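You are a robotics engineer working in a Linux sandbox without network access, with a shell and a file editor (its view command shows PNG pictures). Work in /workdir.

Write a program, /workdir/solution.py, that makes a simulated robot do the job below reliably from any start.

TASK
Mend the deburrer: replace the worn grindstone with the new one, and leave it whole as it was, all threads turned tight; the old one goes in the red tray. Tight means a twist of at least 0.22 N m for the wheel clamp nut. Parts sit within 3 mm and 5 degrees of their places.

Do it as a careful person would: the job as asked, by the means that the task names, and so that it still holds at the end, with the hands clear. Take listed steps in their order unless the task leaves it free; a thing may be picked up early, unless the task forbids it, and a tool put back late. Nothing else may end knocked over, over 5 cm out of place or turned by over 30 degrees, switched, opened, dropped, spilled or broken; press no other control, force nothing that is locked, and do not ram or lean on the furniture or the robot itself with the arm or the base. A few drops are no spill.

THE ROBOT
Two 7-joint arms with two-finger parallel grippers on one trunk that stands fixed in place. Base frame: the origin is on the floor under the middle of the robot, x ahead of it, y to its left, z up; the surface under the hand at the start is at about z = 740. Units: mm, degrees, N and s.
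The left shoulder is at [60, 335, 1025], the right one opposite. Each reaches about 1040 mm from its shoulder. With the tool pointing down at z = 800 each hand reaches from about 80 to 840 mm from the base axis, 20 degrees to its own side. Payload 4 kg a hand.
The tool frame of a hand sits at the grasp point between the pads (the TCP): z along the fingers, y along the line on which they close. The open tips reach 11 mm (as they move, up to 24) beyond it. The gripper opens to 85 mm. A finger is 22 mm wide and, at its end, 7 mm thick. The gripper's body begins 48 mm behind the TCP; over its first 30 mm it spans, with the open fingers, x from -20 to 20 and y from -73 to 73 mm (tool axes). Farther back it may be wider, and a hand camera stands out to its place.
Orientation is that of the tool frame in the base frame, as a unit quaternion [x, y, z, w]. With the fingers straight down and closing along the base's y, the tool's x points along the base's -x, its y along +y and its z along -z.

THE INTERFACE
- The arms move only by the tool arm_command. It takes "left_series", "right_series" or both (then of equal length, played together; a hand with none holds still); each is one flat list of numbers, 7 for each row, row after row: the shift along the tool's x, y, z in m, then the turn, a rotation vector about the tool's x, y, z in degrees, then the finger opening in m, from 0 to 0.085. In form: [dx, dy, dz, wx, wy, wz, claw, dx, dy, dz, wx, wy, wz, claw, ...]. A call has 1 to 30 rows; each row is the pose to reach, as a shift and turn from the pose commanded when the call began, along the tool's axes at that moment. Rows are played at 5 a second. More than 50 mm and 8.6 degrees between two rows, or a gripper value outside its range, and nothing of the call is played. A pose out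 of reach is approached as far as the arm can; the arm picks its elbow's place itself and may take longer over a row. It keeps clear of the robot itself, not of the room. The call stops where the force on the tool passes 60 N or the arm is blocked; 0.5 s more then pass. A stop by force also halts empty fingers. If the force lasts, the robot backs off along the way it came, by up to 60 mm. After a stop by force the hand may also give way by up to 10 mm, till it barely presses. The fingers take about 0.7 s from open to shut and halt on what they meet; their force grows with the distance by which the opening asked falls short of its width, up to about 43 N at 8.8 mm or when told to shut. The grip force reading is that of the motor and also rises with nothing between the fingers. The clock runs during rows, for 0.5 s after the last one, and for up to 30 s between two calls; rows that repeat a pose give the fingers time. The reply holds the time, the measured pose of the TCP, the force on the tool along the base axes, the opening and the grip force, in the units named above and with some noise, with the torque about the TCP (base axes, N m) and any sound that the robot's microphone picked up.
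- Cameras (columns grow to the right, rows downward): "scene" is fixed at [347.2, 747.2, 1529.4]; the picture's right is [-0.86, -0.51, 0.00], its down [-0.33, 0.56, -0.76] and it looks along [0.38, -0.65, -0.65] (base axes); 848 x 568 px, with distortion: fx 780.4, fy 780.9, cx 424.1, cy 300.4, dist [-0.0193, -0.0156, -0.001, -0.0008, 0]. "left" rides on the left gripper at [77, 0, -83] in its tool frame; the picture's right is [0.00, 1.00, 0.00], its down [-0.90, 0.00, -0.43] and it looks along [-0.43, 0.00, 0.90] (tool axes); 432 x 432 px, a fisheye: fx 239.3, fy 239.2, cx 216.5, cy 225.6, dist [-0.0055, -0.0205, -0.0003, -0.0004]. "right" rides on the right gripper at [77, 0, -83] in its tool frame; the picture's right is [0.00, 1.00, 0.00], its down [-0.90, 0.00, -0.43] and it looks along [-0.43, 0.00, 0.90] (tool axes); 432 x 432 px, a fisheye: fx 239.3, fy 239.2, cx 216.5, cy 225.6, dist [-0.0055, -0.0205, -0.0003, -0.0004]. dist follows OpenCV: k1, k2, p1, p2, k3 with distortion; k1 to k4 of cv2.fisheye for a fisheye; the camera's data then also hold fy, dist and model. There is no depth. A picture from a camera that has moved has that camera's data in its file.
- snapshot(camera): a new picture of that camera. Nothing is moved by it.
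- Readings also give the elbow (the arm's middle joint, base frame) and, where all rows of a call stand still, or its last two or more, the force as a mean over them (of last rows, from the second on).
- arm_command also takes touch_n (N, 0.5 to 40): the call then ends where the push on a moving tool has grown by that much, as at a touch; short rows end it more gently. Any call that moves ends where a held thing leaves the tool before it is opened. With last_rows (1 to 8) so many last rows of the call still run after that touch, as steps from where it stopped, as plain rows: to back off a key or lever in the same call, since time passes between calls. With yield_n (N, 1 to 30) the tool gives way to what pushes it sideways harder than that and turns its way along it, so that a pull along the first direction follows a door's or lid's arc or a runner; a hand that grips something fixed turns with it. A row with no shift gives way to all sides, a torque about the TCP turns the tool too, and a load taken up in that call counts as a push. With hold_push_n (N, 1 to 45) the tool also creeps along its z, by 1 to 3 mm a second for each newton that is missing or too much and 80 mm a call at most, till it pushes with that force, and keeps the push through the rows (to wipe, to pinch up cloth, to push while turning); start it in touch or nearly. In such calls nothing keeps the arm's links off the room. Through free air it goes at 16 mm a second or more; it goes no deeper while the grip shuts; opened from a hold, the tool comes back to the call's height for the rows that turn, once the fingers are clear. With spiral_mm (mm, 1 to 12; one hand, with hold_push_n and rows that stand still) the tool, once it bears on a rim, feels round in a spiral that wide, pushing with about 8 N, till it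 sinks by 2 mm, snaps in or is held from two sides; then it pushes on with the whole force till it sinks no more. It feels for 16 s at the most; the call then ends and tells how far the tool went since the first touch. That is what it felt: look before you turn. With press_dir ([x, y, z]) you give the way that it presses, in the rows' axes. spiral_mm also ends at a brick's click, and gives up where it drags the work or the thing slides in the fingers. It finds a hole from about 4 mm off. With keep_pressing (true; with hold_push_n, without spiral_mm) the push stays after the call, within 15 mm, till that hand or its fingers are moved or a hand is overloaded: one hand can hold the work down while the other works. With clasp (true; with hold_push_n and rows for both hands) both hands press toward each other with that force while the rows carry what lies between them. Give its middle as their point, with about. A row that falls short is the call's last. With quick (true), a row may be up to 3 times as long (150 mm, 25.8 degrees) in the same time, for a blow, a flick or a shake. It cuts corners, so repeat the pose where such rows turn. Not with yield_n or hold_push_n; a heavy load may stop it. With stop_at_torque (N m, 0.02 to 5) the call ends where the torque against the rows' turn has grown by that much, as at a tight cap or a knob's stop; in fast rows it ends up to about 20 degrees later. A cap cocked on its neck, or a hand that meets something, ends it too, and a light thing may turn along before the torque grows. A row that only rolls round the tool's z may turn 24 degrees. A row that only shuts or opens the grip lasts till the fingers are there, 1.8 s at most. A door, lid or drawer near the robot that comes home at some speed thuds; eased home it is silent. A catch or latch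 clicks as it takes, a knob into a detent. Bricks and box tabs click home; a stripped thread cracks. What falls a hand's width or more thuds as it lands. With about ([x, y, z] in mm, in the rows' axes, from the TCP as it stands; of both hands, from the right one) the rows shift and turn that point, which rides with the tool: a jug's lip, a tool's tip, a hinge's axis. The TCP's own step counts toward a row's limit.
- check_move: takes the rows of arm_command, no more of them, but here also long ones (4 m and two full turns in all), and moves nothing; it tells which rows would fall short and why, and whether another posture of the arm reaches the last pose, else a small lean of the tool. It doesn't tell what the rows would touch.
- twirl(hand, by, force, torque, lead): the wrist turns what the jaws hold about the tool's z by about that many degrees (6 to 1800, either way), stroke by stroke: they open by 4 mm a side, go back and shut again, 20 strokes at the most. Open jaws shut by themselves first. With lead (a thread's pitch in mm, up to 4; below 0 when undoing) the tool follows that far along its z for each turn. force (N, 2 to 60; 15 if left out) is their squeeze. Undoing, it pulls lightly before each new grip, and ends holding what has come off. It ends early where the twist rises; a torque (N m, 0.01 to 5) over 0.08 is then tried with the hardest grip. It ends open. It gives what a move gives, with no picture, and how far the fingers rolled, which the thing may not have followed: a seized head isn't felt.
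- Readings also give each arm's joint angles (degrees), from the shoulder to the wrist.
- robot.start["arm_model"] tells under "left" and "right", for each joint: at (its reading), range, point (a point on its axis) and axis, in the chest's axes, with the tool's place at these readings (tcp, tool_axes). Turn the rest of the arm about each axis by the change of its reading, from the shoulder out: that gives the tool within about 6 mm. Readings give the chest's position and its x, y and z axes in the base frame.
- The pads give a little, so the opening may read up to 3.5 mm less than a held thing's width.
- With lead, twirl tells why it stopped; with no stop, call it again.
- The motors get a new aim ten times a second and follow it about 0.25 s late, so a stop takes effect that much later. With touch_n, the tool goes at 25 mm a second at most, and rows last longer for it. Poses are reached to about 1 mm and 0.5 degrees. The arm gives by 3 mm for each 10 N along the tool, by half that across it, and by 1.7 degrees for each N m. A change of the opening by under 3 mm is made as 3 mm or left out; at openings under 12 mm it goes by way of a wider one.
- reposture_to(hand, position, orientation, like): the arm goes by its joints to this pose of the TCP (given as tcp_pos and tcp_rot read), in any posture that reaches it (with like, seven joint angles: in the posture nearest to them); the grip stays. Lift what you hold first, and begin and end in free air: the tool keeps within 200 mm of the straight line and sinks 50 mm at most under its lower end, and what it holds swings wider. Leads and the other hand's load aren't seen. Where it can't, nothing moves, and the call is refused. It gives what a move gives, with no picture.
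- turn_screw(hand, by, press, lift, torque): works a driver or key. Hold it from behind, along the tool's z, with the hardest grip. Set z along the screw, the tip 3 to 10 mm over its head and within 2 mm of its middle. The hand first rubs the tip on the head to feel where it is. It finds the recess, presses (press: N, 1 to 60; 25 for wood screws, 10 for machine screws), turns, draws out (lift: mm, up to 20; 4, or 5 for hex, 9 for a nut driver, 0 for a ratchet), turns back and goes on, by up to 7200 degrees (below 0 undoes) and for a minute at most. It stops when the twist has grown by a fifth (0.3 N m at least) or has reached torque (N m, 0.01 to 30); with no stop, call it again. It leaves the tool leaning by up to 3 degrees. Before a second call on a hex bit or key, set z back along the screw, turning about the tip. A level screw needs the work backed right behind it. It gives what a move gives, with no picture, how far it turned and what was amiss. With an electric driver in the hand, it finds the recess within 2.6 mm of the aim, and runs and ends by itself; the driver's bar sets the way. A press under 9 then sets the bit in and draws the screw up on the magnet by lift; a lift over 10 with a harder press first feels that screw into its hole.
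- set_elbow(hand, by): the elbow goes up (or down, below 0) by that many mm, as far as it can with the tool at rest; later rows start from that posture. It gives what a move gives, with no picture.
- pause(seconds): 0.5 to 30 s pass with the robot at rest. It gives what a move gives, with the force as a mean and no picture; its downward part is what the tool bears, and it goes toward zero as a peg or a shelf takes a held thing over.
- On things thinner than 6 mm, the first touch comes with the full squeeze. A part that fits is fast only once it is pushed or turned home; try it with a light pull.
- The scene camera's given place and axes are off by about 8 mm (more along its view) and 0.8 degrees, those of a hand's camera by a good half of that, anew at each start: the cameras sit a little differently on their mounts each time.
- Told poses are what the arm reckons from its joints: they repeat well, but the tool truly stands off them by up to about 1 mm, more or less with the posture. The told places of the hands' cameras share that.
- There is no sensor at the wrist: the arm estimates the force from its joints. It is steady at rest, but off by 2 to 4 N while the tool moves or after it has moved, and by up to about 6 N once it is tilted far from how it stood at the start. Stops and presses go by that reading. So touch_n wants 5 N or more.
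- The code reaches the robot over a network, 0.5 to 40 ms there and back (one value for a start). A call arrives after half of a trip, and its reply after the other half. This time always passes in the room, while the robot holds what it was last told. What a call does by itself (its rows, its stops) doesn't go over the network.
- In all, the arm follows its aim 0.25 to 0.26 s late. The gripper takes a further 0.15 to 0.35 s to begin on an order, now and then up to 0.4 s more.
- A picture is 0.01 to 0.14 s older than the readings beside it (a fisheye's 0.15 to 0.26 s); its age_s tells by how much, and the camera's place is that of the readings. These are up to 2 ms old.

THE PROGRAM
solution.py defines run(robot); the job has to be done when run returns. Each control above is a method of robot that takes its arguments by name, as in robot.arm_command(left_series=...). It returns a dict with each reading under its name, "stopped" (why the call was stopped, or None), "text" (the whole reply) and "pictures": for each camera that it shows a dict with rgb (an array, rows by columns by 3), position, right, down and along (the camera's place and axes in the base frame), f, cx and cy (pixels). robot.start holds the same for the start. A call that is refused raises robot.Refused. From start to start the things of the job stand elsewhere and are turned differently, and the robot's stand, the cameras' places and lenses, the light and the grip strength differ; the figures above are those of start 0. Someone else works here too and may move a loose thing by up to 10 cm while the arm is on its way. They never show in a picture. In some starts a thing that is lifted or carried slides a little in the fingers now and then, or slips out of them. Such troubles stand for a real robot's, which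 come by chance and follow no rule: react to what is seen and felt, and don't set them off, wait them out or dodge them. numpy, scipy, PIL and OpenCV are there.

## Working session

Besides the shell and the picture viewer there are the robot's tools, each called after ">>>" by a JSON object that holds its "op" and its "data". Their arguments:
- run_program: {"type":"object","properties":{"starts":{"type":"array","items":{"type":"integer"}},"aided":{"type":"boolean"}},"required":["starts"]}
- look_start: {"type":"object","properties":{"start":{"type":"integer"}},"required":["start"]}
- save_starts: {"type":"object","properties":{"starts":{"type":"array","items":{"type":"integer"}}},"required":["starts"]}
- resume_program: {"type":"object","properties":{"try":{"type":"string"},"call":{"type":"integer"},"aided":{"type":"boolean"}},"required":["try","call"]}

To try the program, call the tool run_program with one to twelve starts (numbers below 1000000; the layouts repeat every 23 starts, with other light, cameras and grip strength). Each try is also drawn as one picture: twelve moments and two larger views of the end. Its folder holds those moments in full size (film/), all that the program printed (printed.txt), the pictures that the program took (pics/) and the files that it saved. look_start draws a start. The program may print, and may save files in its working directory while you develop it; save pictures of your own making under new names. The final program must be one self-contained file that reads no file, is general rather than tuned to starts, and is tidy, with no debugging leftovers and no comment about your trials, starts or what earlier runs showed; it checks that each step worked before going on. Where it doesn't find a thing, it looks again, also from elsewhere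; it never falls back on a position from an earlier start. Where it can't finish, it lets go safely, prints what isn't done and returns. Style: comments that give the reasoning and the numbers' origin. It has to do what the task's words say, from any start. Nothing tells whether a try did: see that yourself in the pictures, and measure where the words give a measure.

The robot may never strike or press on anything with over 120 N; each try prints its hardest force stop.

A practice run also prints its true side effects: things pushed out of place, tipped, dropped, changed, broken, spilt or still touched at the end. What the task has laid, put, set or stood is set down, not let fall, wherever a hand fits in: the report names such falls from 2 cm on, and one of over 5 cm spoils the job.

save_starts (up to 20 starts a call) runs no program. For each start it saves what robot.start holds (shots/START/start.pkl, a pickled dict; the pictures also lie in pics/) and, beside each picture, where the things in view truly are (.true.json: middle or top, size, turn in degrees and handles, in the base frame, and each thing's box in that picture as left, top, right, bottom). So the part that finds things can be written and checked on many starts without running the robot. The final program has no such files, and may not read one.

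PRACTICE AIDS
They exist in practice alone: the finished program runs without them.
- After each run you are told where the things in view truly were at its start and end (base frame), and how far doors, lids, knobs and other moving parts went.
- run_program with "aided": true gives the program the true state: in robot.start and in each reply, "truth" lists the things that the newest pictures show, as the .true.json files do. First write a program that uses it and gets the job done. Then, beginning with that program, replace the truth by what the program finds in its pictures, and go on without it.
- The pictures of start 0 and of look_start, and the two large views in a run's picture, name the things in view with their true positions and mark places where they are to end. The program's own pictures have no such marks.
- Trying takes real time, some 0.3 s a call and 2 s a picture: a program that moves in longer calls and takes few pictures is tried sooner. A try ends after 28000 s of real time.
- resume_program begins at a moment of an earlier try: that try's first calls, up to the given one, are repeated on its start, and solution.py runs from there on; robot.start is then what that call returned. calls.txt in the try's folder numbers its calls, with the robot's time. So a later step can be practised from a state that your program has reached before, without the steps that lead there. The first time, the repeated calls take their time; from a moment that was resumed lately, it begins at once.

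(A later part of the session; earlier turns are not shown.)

```bash
cd /workdir && ls && wc -l p1_vision.py p1b_tumbled.py p2_hand.py p3_job.py && cat build.sh
```

```text
aided.py
build.sh
cal0.pkl
cal1.pkl
data.py
dev_tail.py
dims.py
dropper.py
ev.py
geo.py
inhand_013.pkl
lg.sh
lib.py
lib0.py
lib_v1.py
lib_v2.py
lib_v3.py
lib_v4_pre.py
mont.py
motion.py
near.pkl
ov.py
p1_vision.py
p1b_tumbled.py
p2_hand.py
p3_job.py
pics
pv.py
replay.py
runs
shots
sm.py
solution.py
spindle.pkl
start0
t1.py
t10.py
t11.py
t12.py
t13.py
t14.py
t15.py
t16.py
t17.py
t18.py
t19.py
t2.py
t20.py
t3.py
t4.py
t5.py
t6.py
t7.py
t8.py
t9.py
track_020.pkl
tumble.py
tumbled.pkl
vt.py
  426 p1_vision.py
  134 p1b_tumbled.py
  142 p2_hand.py
  845 p3_job.py
 1547 total
#!/bin/bash
cd /workdir; cat p1_vision.py p1b_tumbled.py p2_hand.py p3_job.py > lib.py
if [ "$1" = dev ]; then cat lib.py dev_tail.py > solution.py; else grep -v 'print(f\?"\. ' lib.py > solution.py; fi
python3 -c "import ast;ast.parse(open('solution.py').read())"; wc -l solution.py
```

```bash
cd /workdir && cat p1_vision.py
```

```text
"""Mends the deburrer: hood off, nut off, worn stone into the red tray, new stone on, nut tight, hood back.

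All places come from the hands' cameras, by fitting each thing's known edges to the pictures. One hand
works at a time. Each grip, lift and fit is checked by feel and by sight, and a part that has slipped or
been moved is looked for and taken again. Units: mm, degrees and N, in the base frame.
"""
from contextlib import suppress
from itertools import product

import cv2
import numpy as np
from scipy.spatial.transform import Rotation

# ---------------------------------------------------------------- poses
# A pose is (x, y, z, tilt about x, tilt about y, yaw). A part's frame has its origin in the
# middle of its foot. A hand's frame is its tool frame turned over, so that z points up the
# wrist and a hand with its fingers down has no tilt.

FLIP = np.diag([-1.0, 1.0, -1.0, 1.0])
inv = np.linalg.inv


def pose_at(xy, z, yaw=0.0):
    return np.array([xy[0], xy[1], z, 0.0, 0.0, yaw])


def raised(pose, by):
    return pose + [0, 0, by, 0, 0, 0]


def matrix(pose):
    result = np.eye(4)
    tilt = cv2.Rodrigues(np.radians([pose[3], pose[4], 0.0]))[0]
    result[:3, :3] = tilt @ cv2.Rodrigues(np.radians([0.0, 0.0, pose[5]]))[0]
    result[:3, 3] = pose[:3]
    return result


def tilt_to(axis):
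    x, y, z = axis
    return np.degrees(np.arctan2(np.hypot(x, y), z)) * heading(np.degrees(np.arctan2(x, -y)))


def pose_of(frame, near_yaw=0.0):
    tilt = tilt_to(frame[:3, 2])
    level = matrix([0, 0, 0, *tilt, 0]).T @ frame
    yaw = np.degrees(np.arctan2(level[1, 0], level[0, 0]))
    return np.r_[frame[:3, 3], tilt, near_yaw + wrap(yaw - near_yaw)]


def apply(frame, points):
    return points @ frame[:3, :3].T + frame[:3, 3]


def heading(degrees):
    return np.stack([np.cos(np.radians(degrees)), np.sin(np.radians(degrees))], -1)


def wrap(degrees):
    return (degrees + 180) % 360 - 180


def unit(vectors):
    return vectors / (np.linalg.norm(vectors, axis=-1, keepdims=True) + 1e-9)


def apart(a, b):
    """The level distance between two points, or from each of many points to one."""
    return np.linalg.norm(np.asarray(a)[..., :2] - np.asarray(b)[:2], axis=-1)


def distance(a, b):
    return np.linalg.norm(a[..., :3] - b[:3], axis=-1)


def tilt_of(pose):
    return np.hypot(pose[3], pose[4])


# ---------------------------------------------------------------- the parts' shapes
# The sizes are the parts' own, measured in calibrated pictures. An edge is a row of points, each
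# with its outward normal and with how the colour (R, G, B) inside it differs from that outside.

ANY, DARK = (0, 0, 0), (-0.58, -0.58, -0.58)
ORANGE, RED, STEEL = (0.71, 0, -0.71), (0.3, -0.67, -0.67), (-0.58, -0.58, 0.3)
OLIVE_ON_GREY, WHITE_ON_PINK = (0.6, 0.75, 0), (0, 0.85, 0.5)
PINS = (-53.6, 53.6)    # where the machine's pins and the hood's eyes stand on their y axes


def circle(radius, z, inside, count, y=0.0):
    out = heading(np.arange(count) * 360 / count + 7)
    return np.c_[radius * out + [0, y], np.full(count, z), out, np.zeros(count), np.tile(inside, (count, 1))]


def line(begin, end, z, inside, count):
    """A straight edge, with the inside on its left."""
    way = np.subtract(end, begin) / apart(begin, end)
    return np.c_[np.linspace(begin, end, count), np.tile([z, way[1], -way[0], 0, *inside], (count, 1))]


class Part:
    def __init__(self, name, edges, drums, paint=None, merit=0.0, turns=(), marks=(), width=0.0, grip=0.0):
        self.name = name
        self.edges = np.vstack(edges)
        self.tops = self.edges[:, 2] > 15   # the edges that show from any side
        self.drums = drums      # its body as upright cylinders: (y, radius, bottom, top)
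        self.paint = paint      # points on it, and a test of their colour
        self.merit = merit      # the least match that counts as seeing it: about half of a clear one
        self.turns = turns      # yaws to try when looking for it; none if it is round
        self.marks = marks      # radii of the rings that both its faces show
        self.width = width      # its width where the fingers take it
        self.grip = grip        # the height of the TCP over its foot when they do
        self.height = max((top for *_, top in drums), default=0)
        self.pose = None

    @property
    def middle(self):
        return apply(matrix(self.pose), np.array([0, 0, self.height / 2]))

    def hides(self, points, eye):
        """Which points lie behind this part's body, seen from the eye."""
        local = inv(matrix(self.pose))
        points, eye = apply(local, points), apply(local, eye)
        ray = eye - points
        hidden = np.zeros(len(points), bool)
        for y, radius, bottom, top in self.drums:
            ends = np.clip((np.array([[bottom + 0.3], [top - 0.3]]) - points[:, 2]) / (ray[:, 2] + 1e-9), 0, 1)
            first, last = np.sort(ends, 0)
            offset = points[:, :2] - [0, y]
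            nearest = np.clip(-(offset * ray[:, :2]).sum(1) / (ray[:, :2] ** 2).sum(1), first, last)
            hidden |= (last > first) & (np.hypot(*(offset + nearest[:, None] * ray[:, :2]).T) < radius - 0.4)
        return hidden


# Colour tests on the log ratios R/G and G/B, which don't change with brightness.
def pink(rg, gb):
    return (rg - gb > 0.15) & (gb < 0.2)


def grey(rg, gb):
    return (rg - gb < 0.18) & (rg < 0.25)


def orange(rg, gb):
    return (rg > 0.2) & (gb > 0.25) & (rg + gb > 0.55)


def red(rg, gb):
    return (rg > 0.3) & (rg - gb > 0.25)


def make_stone(name, label, colour):
    rings = [circle(28, 19.5, ANY, 28), circle(18, 20.3, label, 20), circle(5.2, 20.3, DARK, 14),
             circle(28, 1, ANY, 20)]
    paint = circle(23, 20, ANY, 24), colour
    return Part(name, rings, [(0, 28, 1, 19.5)], paint, 0.27, marks=(5.2, 18), width=56, grip=26)


def make_nut():
    rings = [circle(14.3, 20, ANY, 24), circle(5.1, 20, DARK, 20), circle(18, 2, ANY, 12)]
    drums = [(0, 14.6, 0, 20), (0, 18, 0, 2)]
    return Part("nut", rings, drums, (circle(10, 20, ANY, 24), grey), 0.45, marks=(5.1,), width=30, grip=29)


def make_hood(eyes=PINS):
    """A fit catches its eyes from about 5 degrees off. Without them it is round."""
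    rings = [circle(38.8, 64.8, ORANGE, 48), circle(11.9, 85.7, DARK, 16)]
    drums = [(0, 39, 0, 64.8), (0, 12, 64.8, 85.7)]
    for y in eyes:
        rings += [circle(10.1, 14.4, ORANGE, 16, y), circle(4.0, 14.4, DARK, 8, y)]
        drums += [(y, 10, 0, 14.4)]
    turns = sorted(np.arange(-90, 90, 7.5), key=abs) if eyes else ()
    return Part("hood", rings, drums, (circle(30, 64.8, ANY, 24), orange), 0.22, turns, width=24, grip=92)


def make_tray():
    corners = np.array([(-60, -75), (60, -75), (60, 75), (-60, 75), (-60, -75)])
    rim = [line(0.9 * a + 0.1 * b, 0.1 * a + 0.9 * b, 29, RED, 12) for a, b in zip(corners, corners[1:])]
    return Part("tray", rim, [], (circle(45, 4, ANY, 24), red), 0.35, [0])


def make_machine():
    """Its frame lies on the top plate under the spindle, with x away from the tool rest."""
    plate = [line((-70, -84.8), (75, -84.8), 0, STEEL, 20), line((79.9, -80), (79.9, 80), 0, STEEL, 20),
             line((75, 84.8), (-70, 84.8), 0, STEEL, 20), line((-74.9, 80), (-74.9, 40), 0, STEEL, 8),
             line((-74.9, -40), (-74.9, -80), 0, STEEL, 8)]
    rest = [line((-52, -26), (-52, 26), 18, DARK, 10)]
    return Part("machine", plate + rest, [(0, 5, 0, 50), (0, 17, 0, 14)])


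# ---------------------------------------------------------------- seeing a part that stands

def finger_reach(opening):
    """How far the fingertips stand beyond the TCP: they swing out from 11 to 24 mm as they close."""
    return np.interp(opening, [0, 28, 55, 70, 85], [24, 23.5, 20, 16.5, 11])


class View:
    """One picture of a hand's fisheye camera, with the pose that the hand had."""

    def __init__(self, picture, hand_pose, opening, mount):
        self.lens = picture
        self.hand, self.opening = matrix(hand_pose), opening
        self.mount = mount
        self.image = cv2.GaussianBlur(picture["rgb"].astype(np.float32), (0, 0), 0.7)

    @property
    def eye(self):
        return (self.hand @ self.mount)[:3, 3]

    def project(self, points):
        x, y, z = apply(inv(self.hand @ self.mount), points).T
        across = np.hypot(x, y) + 1e-9
        angle = np.minimum(np.arctan2(across, z), 1.3)
        scale = angle * np.polyval([*self.lens["dist"][::-1], 1], angle ** 2) / across
        return np.c_[self.lens["cx"] + self.lens["f"] * scale * x, self.lens["cy"] + self.lens["fy"] * scale * y]

    def shows(self, points):
        """Which points are inside the picture's circle and not behind the gripper."""
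        off_centre = np.abs(self.project(points) - len(self.image) / 2) / len(self.image)
        shown = (off_centre.max(1) < 0.49) & (np.hypot(*off_centre.T) < 0.55)
        eye = self.mount[:3, 3]
        ray = apply(inv(self.hand), points) - eye
        for face in (-12, 0, 12):       # the fingers are 22 mm wide and thicken toward their links
            share = (face - eye[0]) / np.maximum(ray[:, 0], 1e-3)
            _, y, z = (eye + share[:, None] * ray).T
            up, out = z + finger_reach(self.opening), np.abs(y) - self.opening / 2
            finger = (up > -2) & (out > -1) & (out < 11 + np.maximum(0.25 * up, 2.0 * (up - 28)))
            shown &= ~((share < 1) & (finger | (z > 36)))
        return shown

    def sample(self, pixels, how=cv2.INTER_LINEAR):
        return cv2.remap(self.image, pixels.astype(np.float32), None, how)

    def colours(self, points):
        """Log colours, in which an edge is as strong in shade as in light. The 8 damps the grain in the dark."""
        return np.log(self.sample(self.project(points)[None])[0] + 8)

    def flatten(self, centre, z, cells, step):
        """The level plane at height z as a map: its points, their log colours, and which are shown."""
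        offsets = np.arange(-cells, cells + 1) * step
        grid = np.stack(np.meshgrid(centre[0] + offsets, centre[1] + offsets, [z], indexing="ij"), -1)[:, :, 0]
        points, shape = grid.reshape(-1, 3), grid.shape[:2]
        colours = np.log(self.sample(self.project(points).reshape(*shape, 2)) + 8)
        return grid, colours, self.shows(points).reshape(shape)

    def find_edges(self, part, reach, others):
        """For each edge point that should be in sight, the strongest edge within reach pixels across it.

        Returns the points that found one, its pixel and its normal, and how many points were in sight."""
        frame = matrix(part.pose)
        points = apply(frame, part.edges[:, :3])
        sighted = self.shows(points)
        for body in (part, *others):
            sighted &= ~body.hides(points, self.eye)
        index = np.flatnonzero(sighted)
        if not len(index):
            return index, np.zeros((0, 2)), np.zeros((0, 2)), 0
        points, out = points[index], part.edges[index, 3:6] @ frame[:3, :3].T
        pixels = self.project(points)
        along = self.project(points + 0.2 * np.cross(frame[:3, 2], out)) - pixels
        normal = unit(along[:, ::-1] * [1, -1])
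        normal *= np.sign(((self.project(points + 0.2 * out) - pixels) * normal).sum(1))[:, None]
        steps = np.arange(-reach - 1, reach + 1.01, 0.5)
        profile = self.sample(pixels[:, None] + steps[:, None] * normal[:, None], cv2.INTER_CUBIC)
        drop = (profile[:, :-2] - profile[:, 2:]) / (profile.mean(1, keepdims=True) + 8)
        inside = part.edges[index, None, 6:]
        strength = np.where(inside.any(2), (drop * inside).sum(2), np.linalg.norm(drop, axis=2))
        before, here, after = strength[:, :-2], strength[:, 1:-1], strength[:, 2:]
        peaks = (here >= before) & (here > after) & (here > 0.025)      # 2.5 % a pixel is above the grain
        best = np.argmax(peaks * here / (1 + (steps[2:-2] / reach) ** 2), 1)
        before, here, after, found = (a[np.arange(len(best)), best] for a in (before, here, after, peaks))
        offset = steps[2:-2][best] + 0.25 * (before - after) / np.minimum(before - 2 * here + after, -1e-6)
        return index[found], (pixels + offset[:, None] * normal)[found], normal[found], len(index)


def seek(view, part, pose, span, step):
    """Slides the part's edges over a square round the pose; returns the poses tried and their scores.

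    A score of 1 means a clear edge of the right way and colour at each point in sight."""
    frame = matrix(pose)
    edges = part.edges[part.tops]
    inner = int(span / step)
    margin = int(np.hypot(*edges[:, :2].T).max() / step) + 2
    size = 2 * inner + 1
    total, count = np.zeros((2, size, size), np.float32)
    for z in np.unique(edges[:, 2]):
        _, colours, shown = view.flatten(pose, pose[2] + z, inner + margin, step)
        slope_x, slope_y = np.gradient(cv2.GaussianBlur(colours, (0, 0), 0.8), axis=(0, 1))
        norm = shown / ((slope_x ** 2 + slope_y ** 2).sum(2) + 0.03 ** 2)
        for edge in edges[edges[:, 2] == z]:
            i, j = margin + np.round(frame[:2, :2] @ edge[:2] / step).astype(int)
            window = np.s_[i:i + size, j:j + size]
            nx, ny = (frame[:2, :2] @ edge[3:5]).astype(np.float32)
            across = -nx * slope_x[window] - ny * slope_y[window]
            along = ny * slope_x[window] - nx * slope_y[window]
            power = (across ** 2).sum(2)
            if edge[6:].any():
                power *= np.sign(across @ edge[6:].astype(np.float32))
            total += (power - (along ** 2).sum(2)) * norm[window]
            count += shown[window]
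    offsets = np.arange(-inner, inner + 1) * step
    poses = np.tile(pose, (size, size, 1))
    poses[..., :2] += np.stack(np.meshgrid(offsets, offsets, indexing="ij"), -1)
    return poses, total / np.maximum(count, 0.7 * count.max() + 1)


def fit(views, parts, slack, others=(), reaches=(4, 2.5, 1.5), mount_slack=(0,) * 6):
    """Moves the parts as one, and if asked the camera's mount, till their edges lie on those in the views.

    The slacks are how far each of the six numbers may be off; 0 keeps one fixed.
    Returns the share of the edge points in sight that found an edge within a pixel."""
    slack = np.r_[slack, mount_slack]
    free = np.eye(12)[slack > 0] * slack
    poses, mount = [part.pose for part in parts], views[0].mount

    def shift(change):
        change = change @ free
        for part, pose in zip(parts, poses):
            part.pose = pose + change[:6]
        for view in views:
            view.mount = mount @ matrix(change[6:])

    def misfit(change):
        shift(change)
        return np.concatenate([((view.project(apply(matrix(part.pose), part.edges[index, :3])) - pixels) * normal).sum(1)
                               for view, part, (index, pixels, normal, _) in matches])

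    change = np.zeros(len(free))
    for reach in reaches:
        matches = [(view, part, view.find_edges(part, reach, [p for p in (*parts, *others) if p is not part]))
                   for view in views for part in parts]
        error = misfit(change)
        slopes = np.array([(misfit(change + nudge) - error) / 1e-3 for nudge in 1e-3 * np.eye(len(free))]).T
        step = np.zeros(len(free))
        # Reweighting lets stray edges (shadows, glints) drop out. An edge is good to about 0.4 pixels.
        for spread in np.geomspace(reach, max(0.4, reach / 4), 6):
            weighted = slopes.T / (1 + ((error + slopes @ step) / spread) ** 2) / 0.4 ** 2
            step = -np.linalg.solve(weighted @ slopes + np.eye(len(free)), weighted @ error + change)
        change = change + step
        error = misfit(change)
    return (np.abs(error) < 1).sum() / max(sum(match[3] for _, _, match in matches), 30)


def coloured(view, pose, points, test):
    """The share of a part's points that are in the picture and pass the colour test."""
    points = apply(matrix(pose), points[:, :3])
    r, g, b = view.colours(points).T
    return (test(r - g, g - b) & view.shows(points)).mean()


def painted(view, part):
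    return coloured(view, part.pose, *part.paint) >= 0.35


def shows_eyes(view, hood):
    """Whether the hood's eyes are where its pose has them. The pins hide about a quarter of each."""
    return coloured(view, hood.pose, np.vstack([circle(7, 14.4, ANY, 12, y) for y in PINS]), orange) > 0.6


def find_window(view, hood):
    """The hood fits its pins both ways round; its window has to be on its -x side, toward the tool rest.

    Turns the hood's pose half round if the picture says so; True if it was right."""
    side = np.sign(apply(inv(matrix(hood.pose)), view.eye)[0])
    wall = np.array([(*(38 * side * heading(angle)), z) for angle in range(-20, 21, 10) for z in (15, 25, 35)])
    if (coloured(view, hood.pose, wall, orange) > 0.4) != (side > 0):
        hood.pose = hood.pose + [0, 0, 0, 0, 0, 180]
        return False
    return True


def recognise(view, part, guess, span, others=(), height_slack=0):
    """Looks for the part standing at the guess's height within span of it; True if its pose is now that."""
    poses, scores = seek(view, part, guess, span, step=1.5 if span < 200 else 2.0)
    for other in others:
        if other.drums and abs(other.pose[2] - guess[2]) < 10:
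            scores[apart(poses, other.pose) < other.drums[0][1]] = 0
    kept, best, best_merit = part.pose, None, part.merit
    for _ in range(5):
        peak = np.unravel_index(scores.argmax(), scores.shape)
        score = scores[peak]
        if score < best_merit:
            break
        scores[apart(poses, poses[peak]) < 12] = 0
        for turn in part.turns or [0]:
            part.pose = poses[peak] + [0, 0, 0, 0, 0, turn]
            if not painted(view, part):
                break
            merit = score * fit([view], [part], [3, 3, height_slack, 0, 0, 4 * bool(part.turns)], others)
            if merit > best_merit * 1.02:
                best, best_merit = part.pose, merit
    part.pose = kept if best is None else best
    return best is not None


def red_patches(view, z):
    """Rough poses of the tray-sized red patches on the plane at height z, with y along their length."""
    grid, colours, shown = view.flatten(view.eye, z, 220, 2.5)
    mask = red(colours[..., 0] - colours[..., 1], colours[..., 1] - colours[..., 2]) & shown
    for outline in cv2.findContours(mask.astype(np.uint8), cv2.RETR_EXTERNAL, cv2.CHAIN_APPROX_SIMPLE)[0]:
        centre, sides, yaw = cv2.minAreaRect(grid[outline[:, 0, 1], outline[:, 0, 0], :2].astype(np.float32))
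        if min(sides) > 80 and 120 < max(sides) < 220:
            yield centre, wrap(2 * (yaw + 90 * (sides[0] > sides[1]))) / 2


def recognise_tray(view, tray, guess, span, others):
    """The tray's outline is its rim, but its foot on the sides that face the eye."""
    eye = apply(inv(matrix(guess)), view.eye)
    tray.edges[:, 2] = np.where(((eye - tray.edges[:, :3]) * tray.edges[:, 3:6]).sum(1) > 0, 1, 29)
    return recognise(view, tray, guess, span, others)


def match_machine(views, machine, hood):
    """Fits the machine under its hood, and the camera's mount with it; returns the share of edges that match."""
    mount_slack = [5, 5, 5, 0.5, 0.5, 0.5]      # a hand's camera may sit about that far off its given place
    top = make_hood(eyes=())
    top.pose = machine.pose
    fit(views, [top], [20, 20, 0, 0, 0, 0], reaches=(16, 12, 8, 5, 3, 2), mount_slack=mount_slack)
    # The round top has told the place; the plate and its tool rest tell which way the machine faces.
    matches = []
    for yaw in range(-180, 180, 10):
        machine.pose = hood.pose = pose_at(top.pose, top.pose[2], yaw)
        matches.append((fit(views[:3], [machine, hood], [0, 0, 0, 0, 0, 5], reaches=(10, 5, 2)), machine.pose[5]))
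    machine.pose = hood.pose = pose_at(top.pose, top.pose[2], max(matches)[1])
    return fit(views, [machine, hood], [5, 5, 0, 0, 0, 3], reaches=(5, 3, 2, 1.5), mount_slack=mount_slack)
```

```bash
cd /workdir && cat p1b_tumbled.py p2_hand.py
```

```text
# ---------------------------------------------------------------- seeing a part that has tumbled
# A part that has slipped may lie any way round. Only its round body is matched then,
# so a middle and an axis place it, and thousands of those can be tried at once.

class Outline:
    """Points and tangents on a part's round body, from its middle, with the eye on the +x side."""

    def __init__(self, part):
        drums = [drum for drum in part.drums if drum[0] == 0]
        self.size, self.middle = drums[0][1], part.height / 2
        # The hood's window breaks its outline, and lying on that the hood is up to 18 mm lower.
        self.whole = not part.turns
        self.give = 2 if self.whole else 18
        self.rims = np.array([(radius, z - self.middle) for _, radius, *ends in drums for z in ends])
        gap = self.size / 3
        rings = [*self.rims, *product(part.marks, (-self.middle, self.middle))]
        rows = [(*(radius * heading(angle)), z, *heading(angle + 90), 0) for radius, z in rings
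                for angle in np.linspace(0, 360, max(8, int(2 * np.pi * radius / gap)), endpoint=False)]
        rows += [(0, side * radius, z - self.middle, 0, 0, 1) for _, radius, bottom, top in drums
                 for side in (-1, 1) for z in np.arange(bottom + gap / 2, top, 0.7 * gap)]
        self.points, self.tangents = np.hsplit(np.array(rows, np.float32), 2)
        # For each degree between the axis and the line of sight: the points in sight, on each of four sides.
        body = Part(part.name, [part.edges], drums)
        body.pose = pose_at((0, 0), -self.middle)
        self.weights = np.zeros((181, 4, len(rows)), np.float32)
        for weights, (z, x) in zip(self.weights, heading(np.arange(181))):
            sides = np.argmax(heading([0, 90, 180, 270]) @ np.array([[-z, 0, x], [0, 1, 0]]) @ self.points.T, 0)
            weights[sides, np.arange(len(rows))] = ~body.hides(self.points, 250 * np.array([x, 1e-3, z]))
        self.weights /= self.weights.sum(2, keepdims=True) + 2.5

    def depth(self, axes):
        """How far the body reaches below its middle."""
        rise = axes[:, 2:].clip(-1, 1)
        return (self.rims[:, 0] * np.sqrt(1 - rise ** 2) - self.rims[:, 1] * rise).max(1)


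class EdgeMap:
    """The way that a picture's edges run, drawn on a level plane. Angles are doubled, so their sense drops out."""

    def __init__(self, view, centre, span):
        self.eye, self.z = view.eye.astype(np.float32), centre[2]
        self.step = (self.eye[2] - self.z) / view.lens["f"]
        grid, self.colours, self.shown = view.flatten(centre, self.z, int(span / self.step), self.step)
        self.corner = grid[0, 0]
        x, y = np.gradient(self.colours, axis=(0, 1))
        weight = self.shown / ((x * x + y * y).sum(2) + 0.035 ** 2)
        self.ways = np.dstack([(y * y - x * x).sum(2) * weight, -2 * (x * y).sum(2) * weight, self.shown])

    def drop_lines(self, length):
        """Takes out the edges that run on straight for this long, such as the plate's and the tray's."""
        cells = int(length / self.step / 2)
        for angle in range(0, 180, 6):
            stroke = np.zeros((2 * cells + 1,) * 2, np.float32)
            ends = np.round(cells * (1 + np.outer([-1, 1], heading(angle)[::-1]))).astype(int)
            cv2.line(stroke, *ends.tolist(), 1.0)
            along = self.ways[..., :2] @ heading(2 * angle)
            straight = cv2.filter2D((along > 0.3).astype(np.float32), -1, stroke / stroke.sum()) > 0.85
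            covered = cv2.filter2D(straight.astype(np.float32), -1, stroke) > 0.5
            self.ways[covered & (along > 0), :2] = 0

    def blurred(self, layers, by):
        return cv2.GaussianBlur(layers.astype(np.float32), (0, 0), by / self.step)

    def sample(self, layers, rays):
        scale = (self.z - self.eye[2]) / rays[2]
        column, row = ((self.eye[i] - self.corner[i] + rays[i] * scale) / self.step for i in (1, 0))
        return cv2.remap(layers, column.astype(np.float32), row.astype(np.float32), cv2.INTER_LINEAR)

    def promise(self, part, size, spots):
        """How far the picture has both edges and the part's colour round each spot."""
        paint = part.paint[1](*-np.diff(self.colours, axis=2).transpose(2, 0, 1)) & self.shown
        busy = np.linalg.norm(self.ways[..., :2], axis=2)
        both = self.blurred(paint, size / 2).clip(0, 0.4) * self.blurred(busy, size / 2).clip(0, 0.3)
        return self.sample(both, (spots - self.eye).T.reshape(3, -1, 1000)).ravel()

    def match(self, outline, blur, middles, axes):
        """For each middle and axis: how well the outline lies on edges, and how much of it is in the picture."""
        to_eye = self.eye - middles
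        up = (unit(to_eye) * axes).sum(1).clip(-1, 1)
        toward = unit(unit(to_eye) - up[:, None] * axes)
        basis = np.stack([toward.T, np.cross(axes, toward).T, axes.T], 2)
        rays, runs = basis @ outline.points.T - to_eye.T[..., None], basis @ outline.tangents.T
        x, y = runs[:2] - runs[2] * rays[:2] / rays[2]
        cosine, sine, shown = self.sample(self.blurred(self.ways, blur), rays).transpose(2, 0, 1)
        agreement = (cosine * (x * x - y * y) + sine * 2 * x * y) / (x * x + y * y + 0.05)
        weights = outline.weights[np.degrees(np.arccos(up)).round().astype(int)]
        sides, shown = np.einsum("nsp,knp->ksn", weights, np.stack([agreement, shown]))
        # The worst side counts for half, or any straight edge would pass for a part on its side.
        worst = sides.min(0) if outline.whole else sides.mean(0)
        return np.stack([(sides.mean(0) + worst) / 2, shown.sum(0) / weights.sum((1, 2))])


def locate(views, part, around, span, floor, allowed):
    """The best match within span of a point, and its pose: random guesses, the best of them varied ever more finely.

    The two functions tell the height of the floor under points, and at which points the part's middle may be."""
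    outline, random = Outline(part), np.random.default_rng(0)
    size = outline.size
    maps = [EdgeMap(view, around, 1.2 * span + 3 * size) for view in views]
    if span > 100:
        for edges in maps:
            edges.drop_lines(4 * size)
    spots = around[:3] + random.uniform(-span, span, (1000 * max(30, int(span)), 3))
    spots[:, 2] = floor(spots) + 0.7 * size
    promise = sum(edges.promise(part, size, spots) for edges in maps) * allowed(spots)
    middles = spots[np.argsort(-promise * random.uniform(0.7, 1, len(spots)))[:30000]]
    axes = unit(random.normal(size=middles.shape))
    # Half of the guesses lie on the floor; the others may lean on something, up to 35 mm higher.
    middles[:, 2] = floor(middles) + outline.depth(axes) + random.uniform(-40, 35, len(axes)).clip(0)
    middles[:, 2] -= random.uniform(-outline.give, outline.give, len(axes)).clip(0)
    for blur, keep in zip(np.geomspace(0.16, 0.022, 8) * size + 0.2, np.geomspace(1500, 100, 8).astype(int)):
        middles, axes = middles.astype(np.float32), axes.astype(np.float32)
        total, seen = sum(edges.match(outline, blur, middles, axes) for edges in maps)
        sunk = (floor(middles) + outline.depth(axes) - middles[:, 2] - outline.give).clip(0)
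        scores = (total / np.maximum(seen, 2.5) - 0.02 * sunk) * allowed(middles)
        order = np.argsort(-scores)
        score, middle, axis = scores[order[0]], middles[order[0]], axes[order[0]]
        # One guess is kept of those that are alike, so that the runners-up live on.
        kinds = np.round(np.c_[middles, axes * size / 2][order] / (3 * blur))
        best = order[np.sort(np.unique(kinds, axis=0, return_index=True)[1])[:keep]].repeat(10)
        change = random.normal(0, blur, (2, len(best), 3)) * (np.arange(len(best)) % 10 > 0)[:, None]
        middles, axes = middles[best] + 0.7 * change[0], unit(axes[best] + 1.2 * change[1] / size)
    # A stone is the same on both faces. The hood on its side looks much the same end for end, but its knob is black.
    if len(part.drums) == 1 and axis[2] < 0:
        axis = -axis
    if not outline.whole and abs(axis[2]) < 0.4:
        body, knob = outline.rims[:, 1].reshape(2, 2).mean(1)
        ends = middle + np.outer([knob, 2 * body - knob], axis)
        light = sum(view.colours(ends).max(1) * view.shows(ends).all() for view in views)
        if light[1] < light[0] - 0.5:
            middle, axis = middle + 2 * body * axis, -axis
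    return score, np.r_[middle - outline.middle * axis, tilt_to(axis), 0]


# ---------------------------------------------------------------- moving

WRIST = 309.5   # from the TCP to the wrist's middle, by the arm model
REACH = 726.0   # from the shoulder to the wrist: the two links make 735, and nearly straight they follow poorly
OPEN = 85.0
ELBOW_UP = [0, 15, -30, 80, 8, 88, 150]     # joint angles with the hand in front and the elbow over the shoulder


class Slipped(Exception):
    """The part is no longer between the fingers."""


class Stuck(Exception):
    """The job can't go on."""


def hull(opening):
    """Points on the fingers, the gripper's body, the camera and the wrist, in the hand's frame."""
    tip, out = -finger_reach(opening), opening / 2
    fingers = [(x, side * (out + y), z) for x in (-11, 0, 11) for side in (-1, 1)
               for y, z in ((0, tip), (7, tip), (12, tip + 20), (15, tip + 36), (28, tip + 50))]
    body = list(product((-20, 20), np.linspace(-73, 73, 13), (48, 63, 78)))
    camera = [(x, y, z) for x, z in ((-45, 90), (-62, 76), (-76, 62), (-100, 76)) for y in (-20, 0, 20)]
    wrist = [(*(48 * way), z) for way in heading(np.arange(0, 360, 45)) for z in range(115, 330, 35)]
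    return np.array(fingers + body + camera + wrist, float)


class Hand:
    def __init__(self, robot, side):
        self.robot, self.side = robot, side
        self.sign = 1 if side == "left" else -1
        self.shoulder = np.array(robot.start["chest position"]) + [60, 335 * self.sign, 0]
        self.asked = OPEN               # the opening that goes with each move
        self.load = self.hold = None    # the part in the fingers, and its frame in the hand's
        self.take_in(robot.start)
        picture = robot.start["pictures"][side]
        camera = np.eye(4)
        camera[:3] = np.array([picture[key] for key in ("right", "down", "along", "position")]).T
        self.mount = inv(matrix(self.pose)) @ camera

    def bearing(self, point):
        return np.degrees(np.arctan2(point[1] - self.shoulder[1], point[0] - self.shoulder[0]))

    def middle_yaw(self, point):
        """The yaw at which the last joint, good for 175 degrees either way, stands at zero."""
        return self.bearing(point) + 180 * self.sign

    def easy_yaw(self, point):
        """A yaw with the camera on the robot's side, where nothing stands in its way."""
        return self.bearing(point) + 25 * self.sign

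    def stretch(self, pose):
        return distance(apply(matrix(pose), np.array([0, 0, WRIST])), self.shoulder)

    def reaches(self, pose, spare=0):
        # The wrist bends by 117 degrees at most, so the hand leans little away from the shoulder.
        # The elbow swings to the side that the hand leans to, and right of the right arm is a wall.
        lean = matrix(pose)[:2, 2]
        return (290 < self.stretch(pose) < REACH - spare
                and abs(pose[5] - self.middle_yaw(pose)) < 168 - max(tilt_of(pose) - 18, 0) / 2
                and lean @ heading(self.bearing(pose)) < 0.35 and (self.side == "left" or lean[1] > -0.32))

    def take_in(self, reply):
        """Updates the hand's pose, and its load's, from a reply; raises Slipped if the load has gone."""
        self.reply = reply
        tool = np.eye(4)
        tool[:3, :3] = Rotation.from_quat(reply[self.side + "_tcp_rot"]).as_matrix()
        tool[:3, 3] = reply[self.side + "_tcp_pos"]
        roll = reply[self.side + "_joint angles"][6]
        self.pose = pose_of(tool @ FLIP, self.middle_yaw(tool[:3, 3]) - self.sign * roll)
        self.opening = reply[self.side + "_width"]
        if self.load:
            self.load.pose = pose_of(matrix(self.pose) @ self.hold, self.load.pose[5])
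            if self.opening < self.load.width - 8 or "left the tool" in (reply["stopped"] or ""):
                self.load = None
                raise Slipped

    def play(self, rows, **options):
        self.take_in(self.robot.arm_command(**{self.side + "_series": [float(v) for v in rows]}, **options))
        return self.reply["stopped"]

    def follow(self, corners, step=30.0, rest=1, **options):
        """Goes through the poses in straight lines, step mm a row; returns why it was stopped, or None.

        Each move begins at the measured pose, so it also takes out what the last one missed by."""
        path = [self.pose]
        for corner in corners:
            way = corner - path[-1]
            count = max(1, np.ceil(np.linalg.norm(way[:3]) / step), np.ceil(np.linalg.norm(way[3:]) / 7.5))
            path += list(np.linspace(path[-1], corner, int(count) + 1)[1:])
        path += [path[-1]] * rest
        for first in range(0, len(path) - 1, 30):
            origin, rows = inv(matrix(path[first]) @ FLIP), []
            for pose in path[first + 1:first + 31]:
                change = origin @ matrix(pose) @ FLIP
                turn = Rotation.from_matrix(change[:3, :3]).as_rotvec(degrees=True)
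                rows += [*change[:3, 3] / 1000, *turn, self.asked / 1000]
            if self.play(rows, **options):
                break
        return self.reply["stopped"]

    def move(self, pose, **options):
        return self.follow([pose], **options)

    def rise(self, by, **options):
        return self.move(raised(self.pose, by), **options)

    def settle(self, pose):
        """A move misses by about 0.5 mm, after a strained grip by more; another takes that out."""
        for _ in range(3):
            self.move(pose, step=10, rest=2)
            if apart(pose, self.pose) < 0.6 and np.abs(pose - self.pose)[3:].max() < 0.5:
                return

    def untwist(self):
        """With the second joint below zero the shoulder is turned half round, and the first soon meets its stop."""
        if self.reply[self.side + "_joint angles"][1] < 0:
            self.rise(max(1120 - self.pose[2], 0))      # the tool may sink 50 mm on the way
            tool = matrix(self.pose) @ FLIP
            self.take_in(self.robot.reposture_to(hand=self.side, position=tool[:3, 3].tolist(), like=ELBOW_UP,
                                                 orientation=Rotation.from_matrix(tool[:3, :3]).as_quat().tolist()))

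    def roll(self, by):
        """Turns the hand about its own axis; such rows may be 24 degrees long."""
        angles = [*np.linspace(0, by, int(abs(by) / 20) + 2)[1:], by, by]
        return self.play([v for angle in angles for v in (0, 0, 0, 0, 0, -angle, self.asked / 1000)])

    def set_fingers(self, opening):
        self.asked = min(opening, OPEN)
        self.follow([], rest=4)

    def let_go(self, opening):
        self.load = None
        self.set_fingers(opening)

    def look(self):
        # A fisheye picture is up to 0.26 s old, and the arm swings a little after a move.
        self.take_in(self.robot.pause(seconds=0.5))
        picture = self.robot.snapshot(camera=self.side)["pictures"][self.side]
        return View(picture, self.pose, self.opening, self.mount)
```

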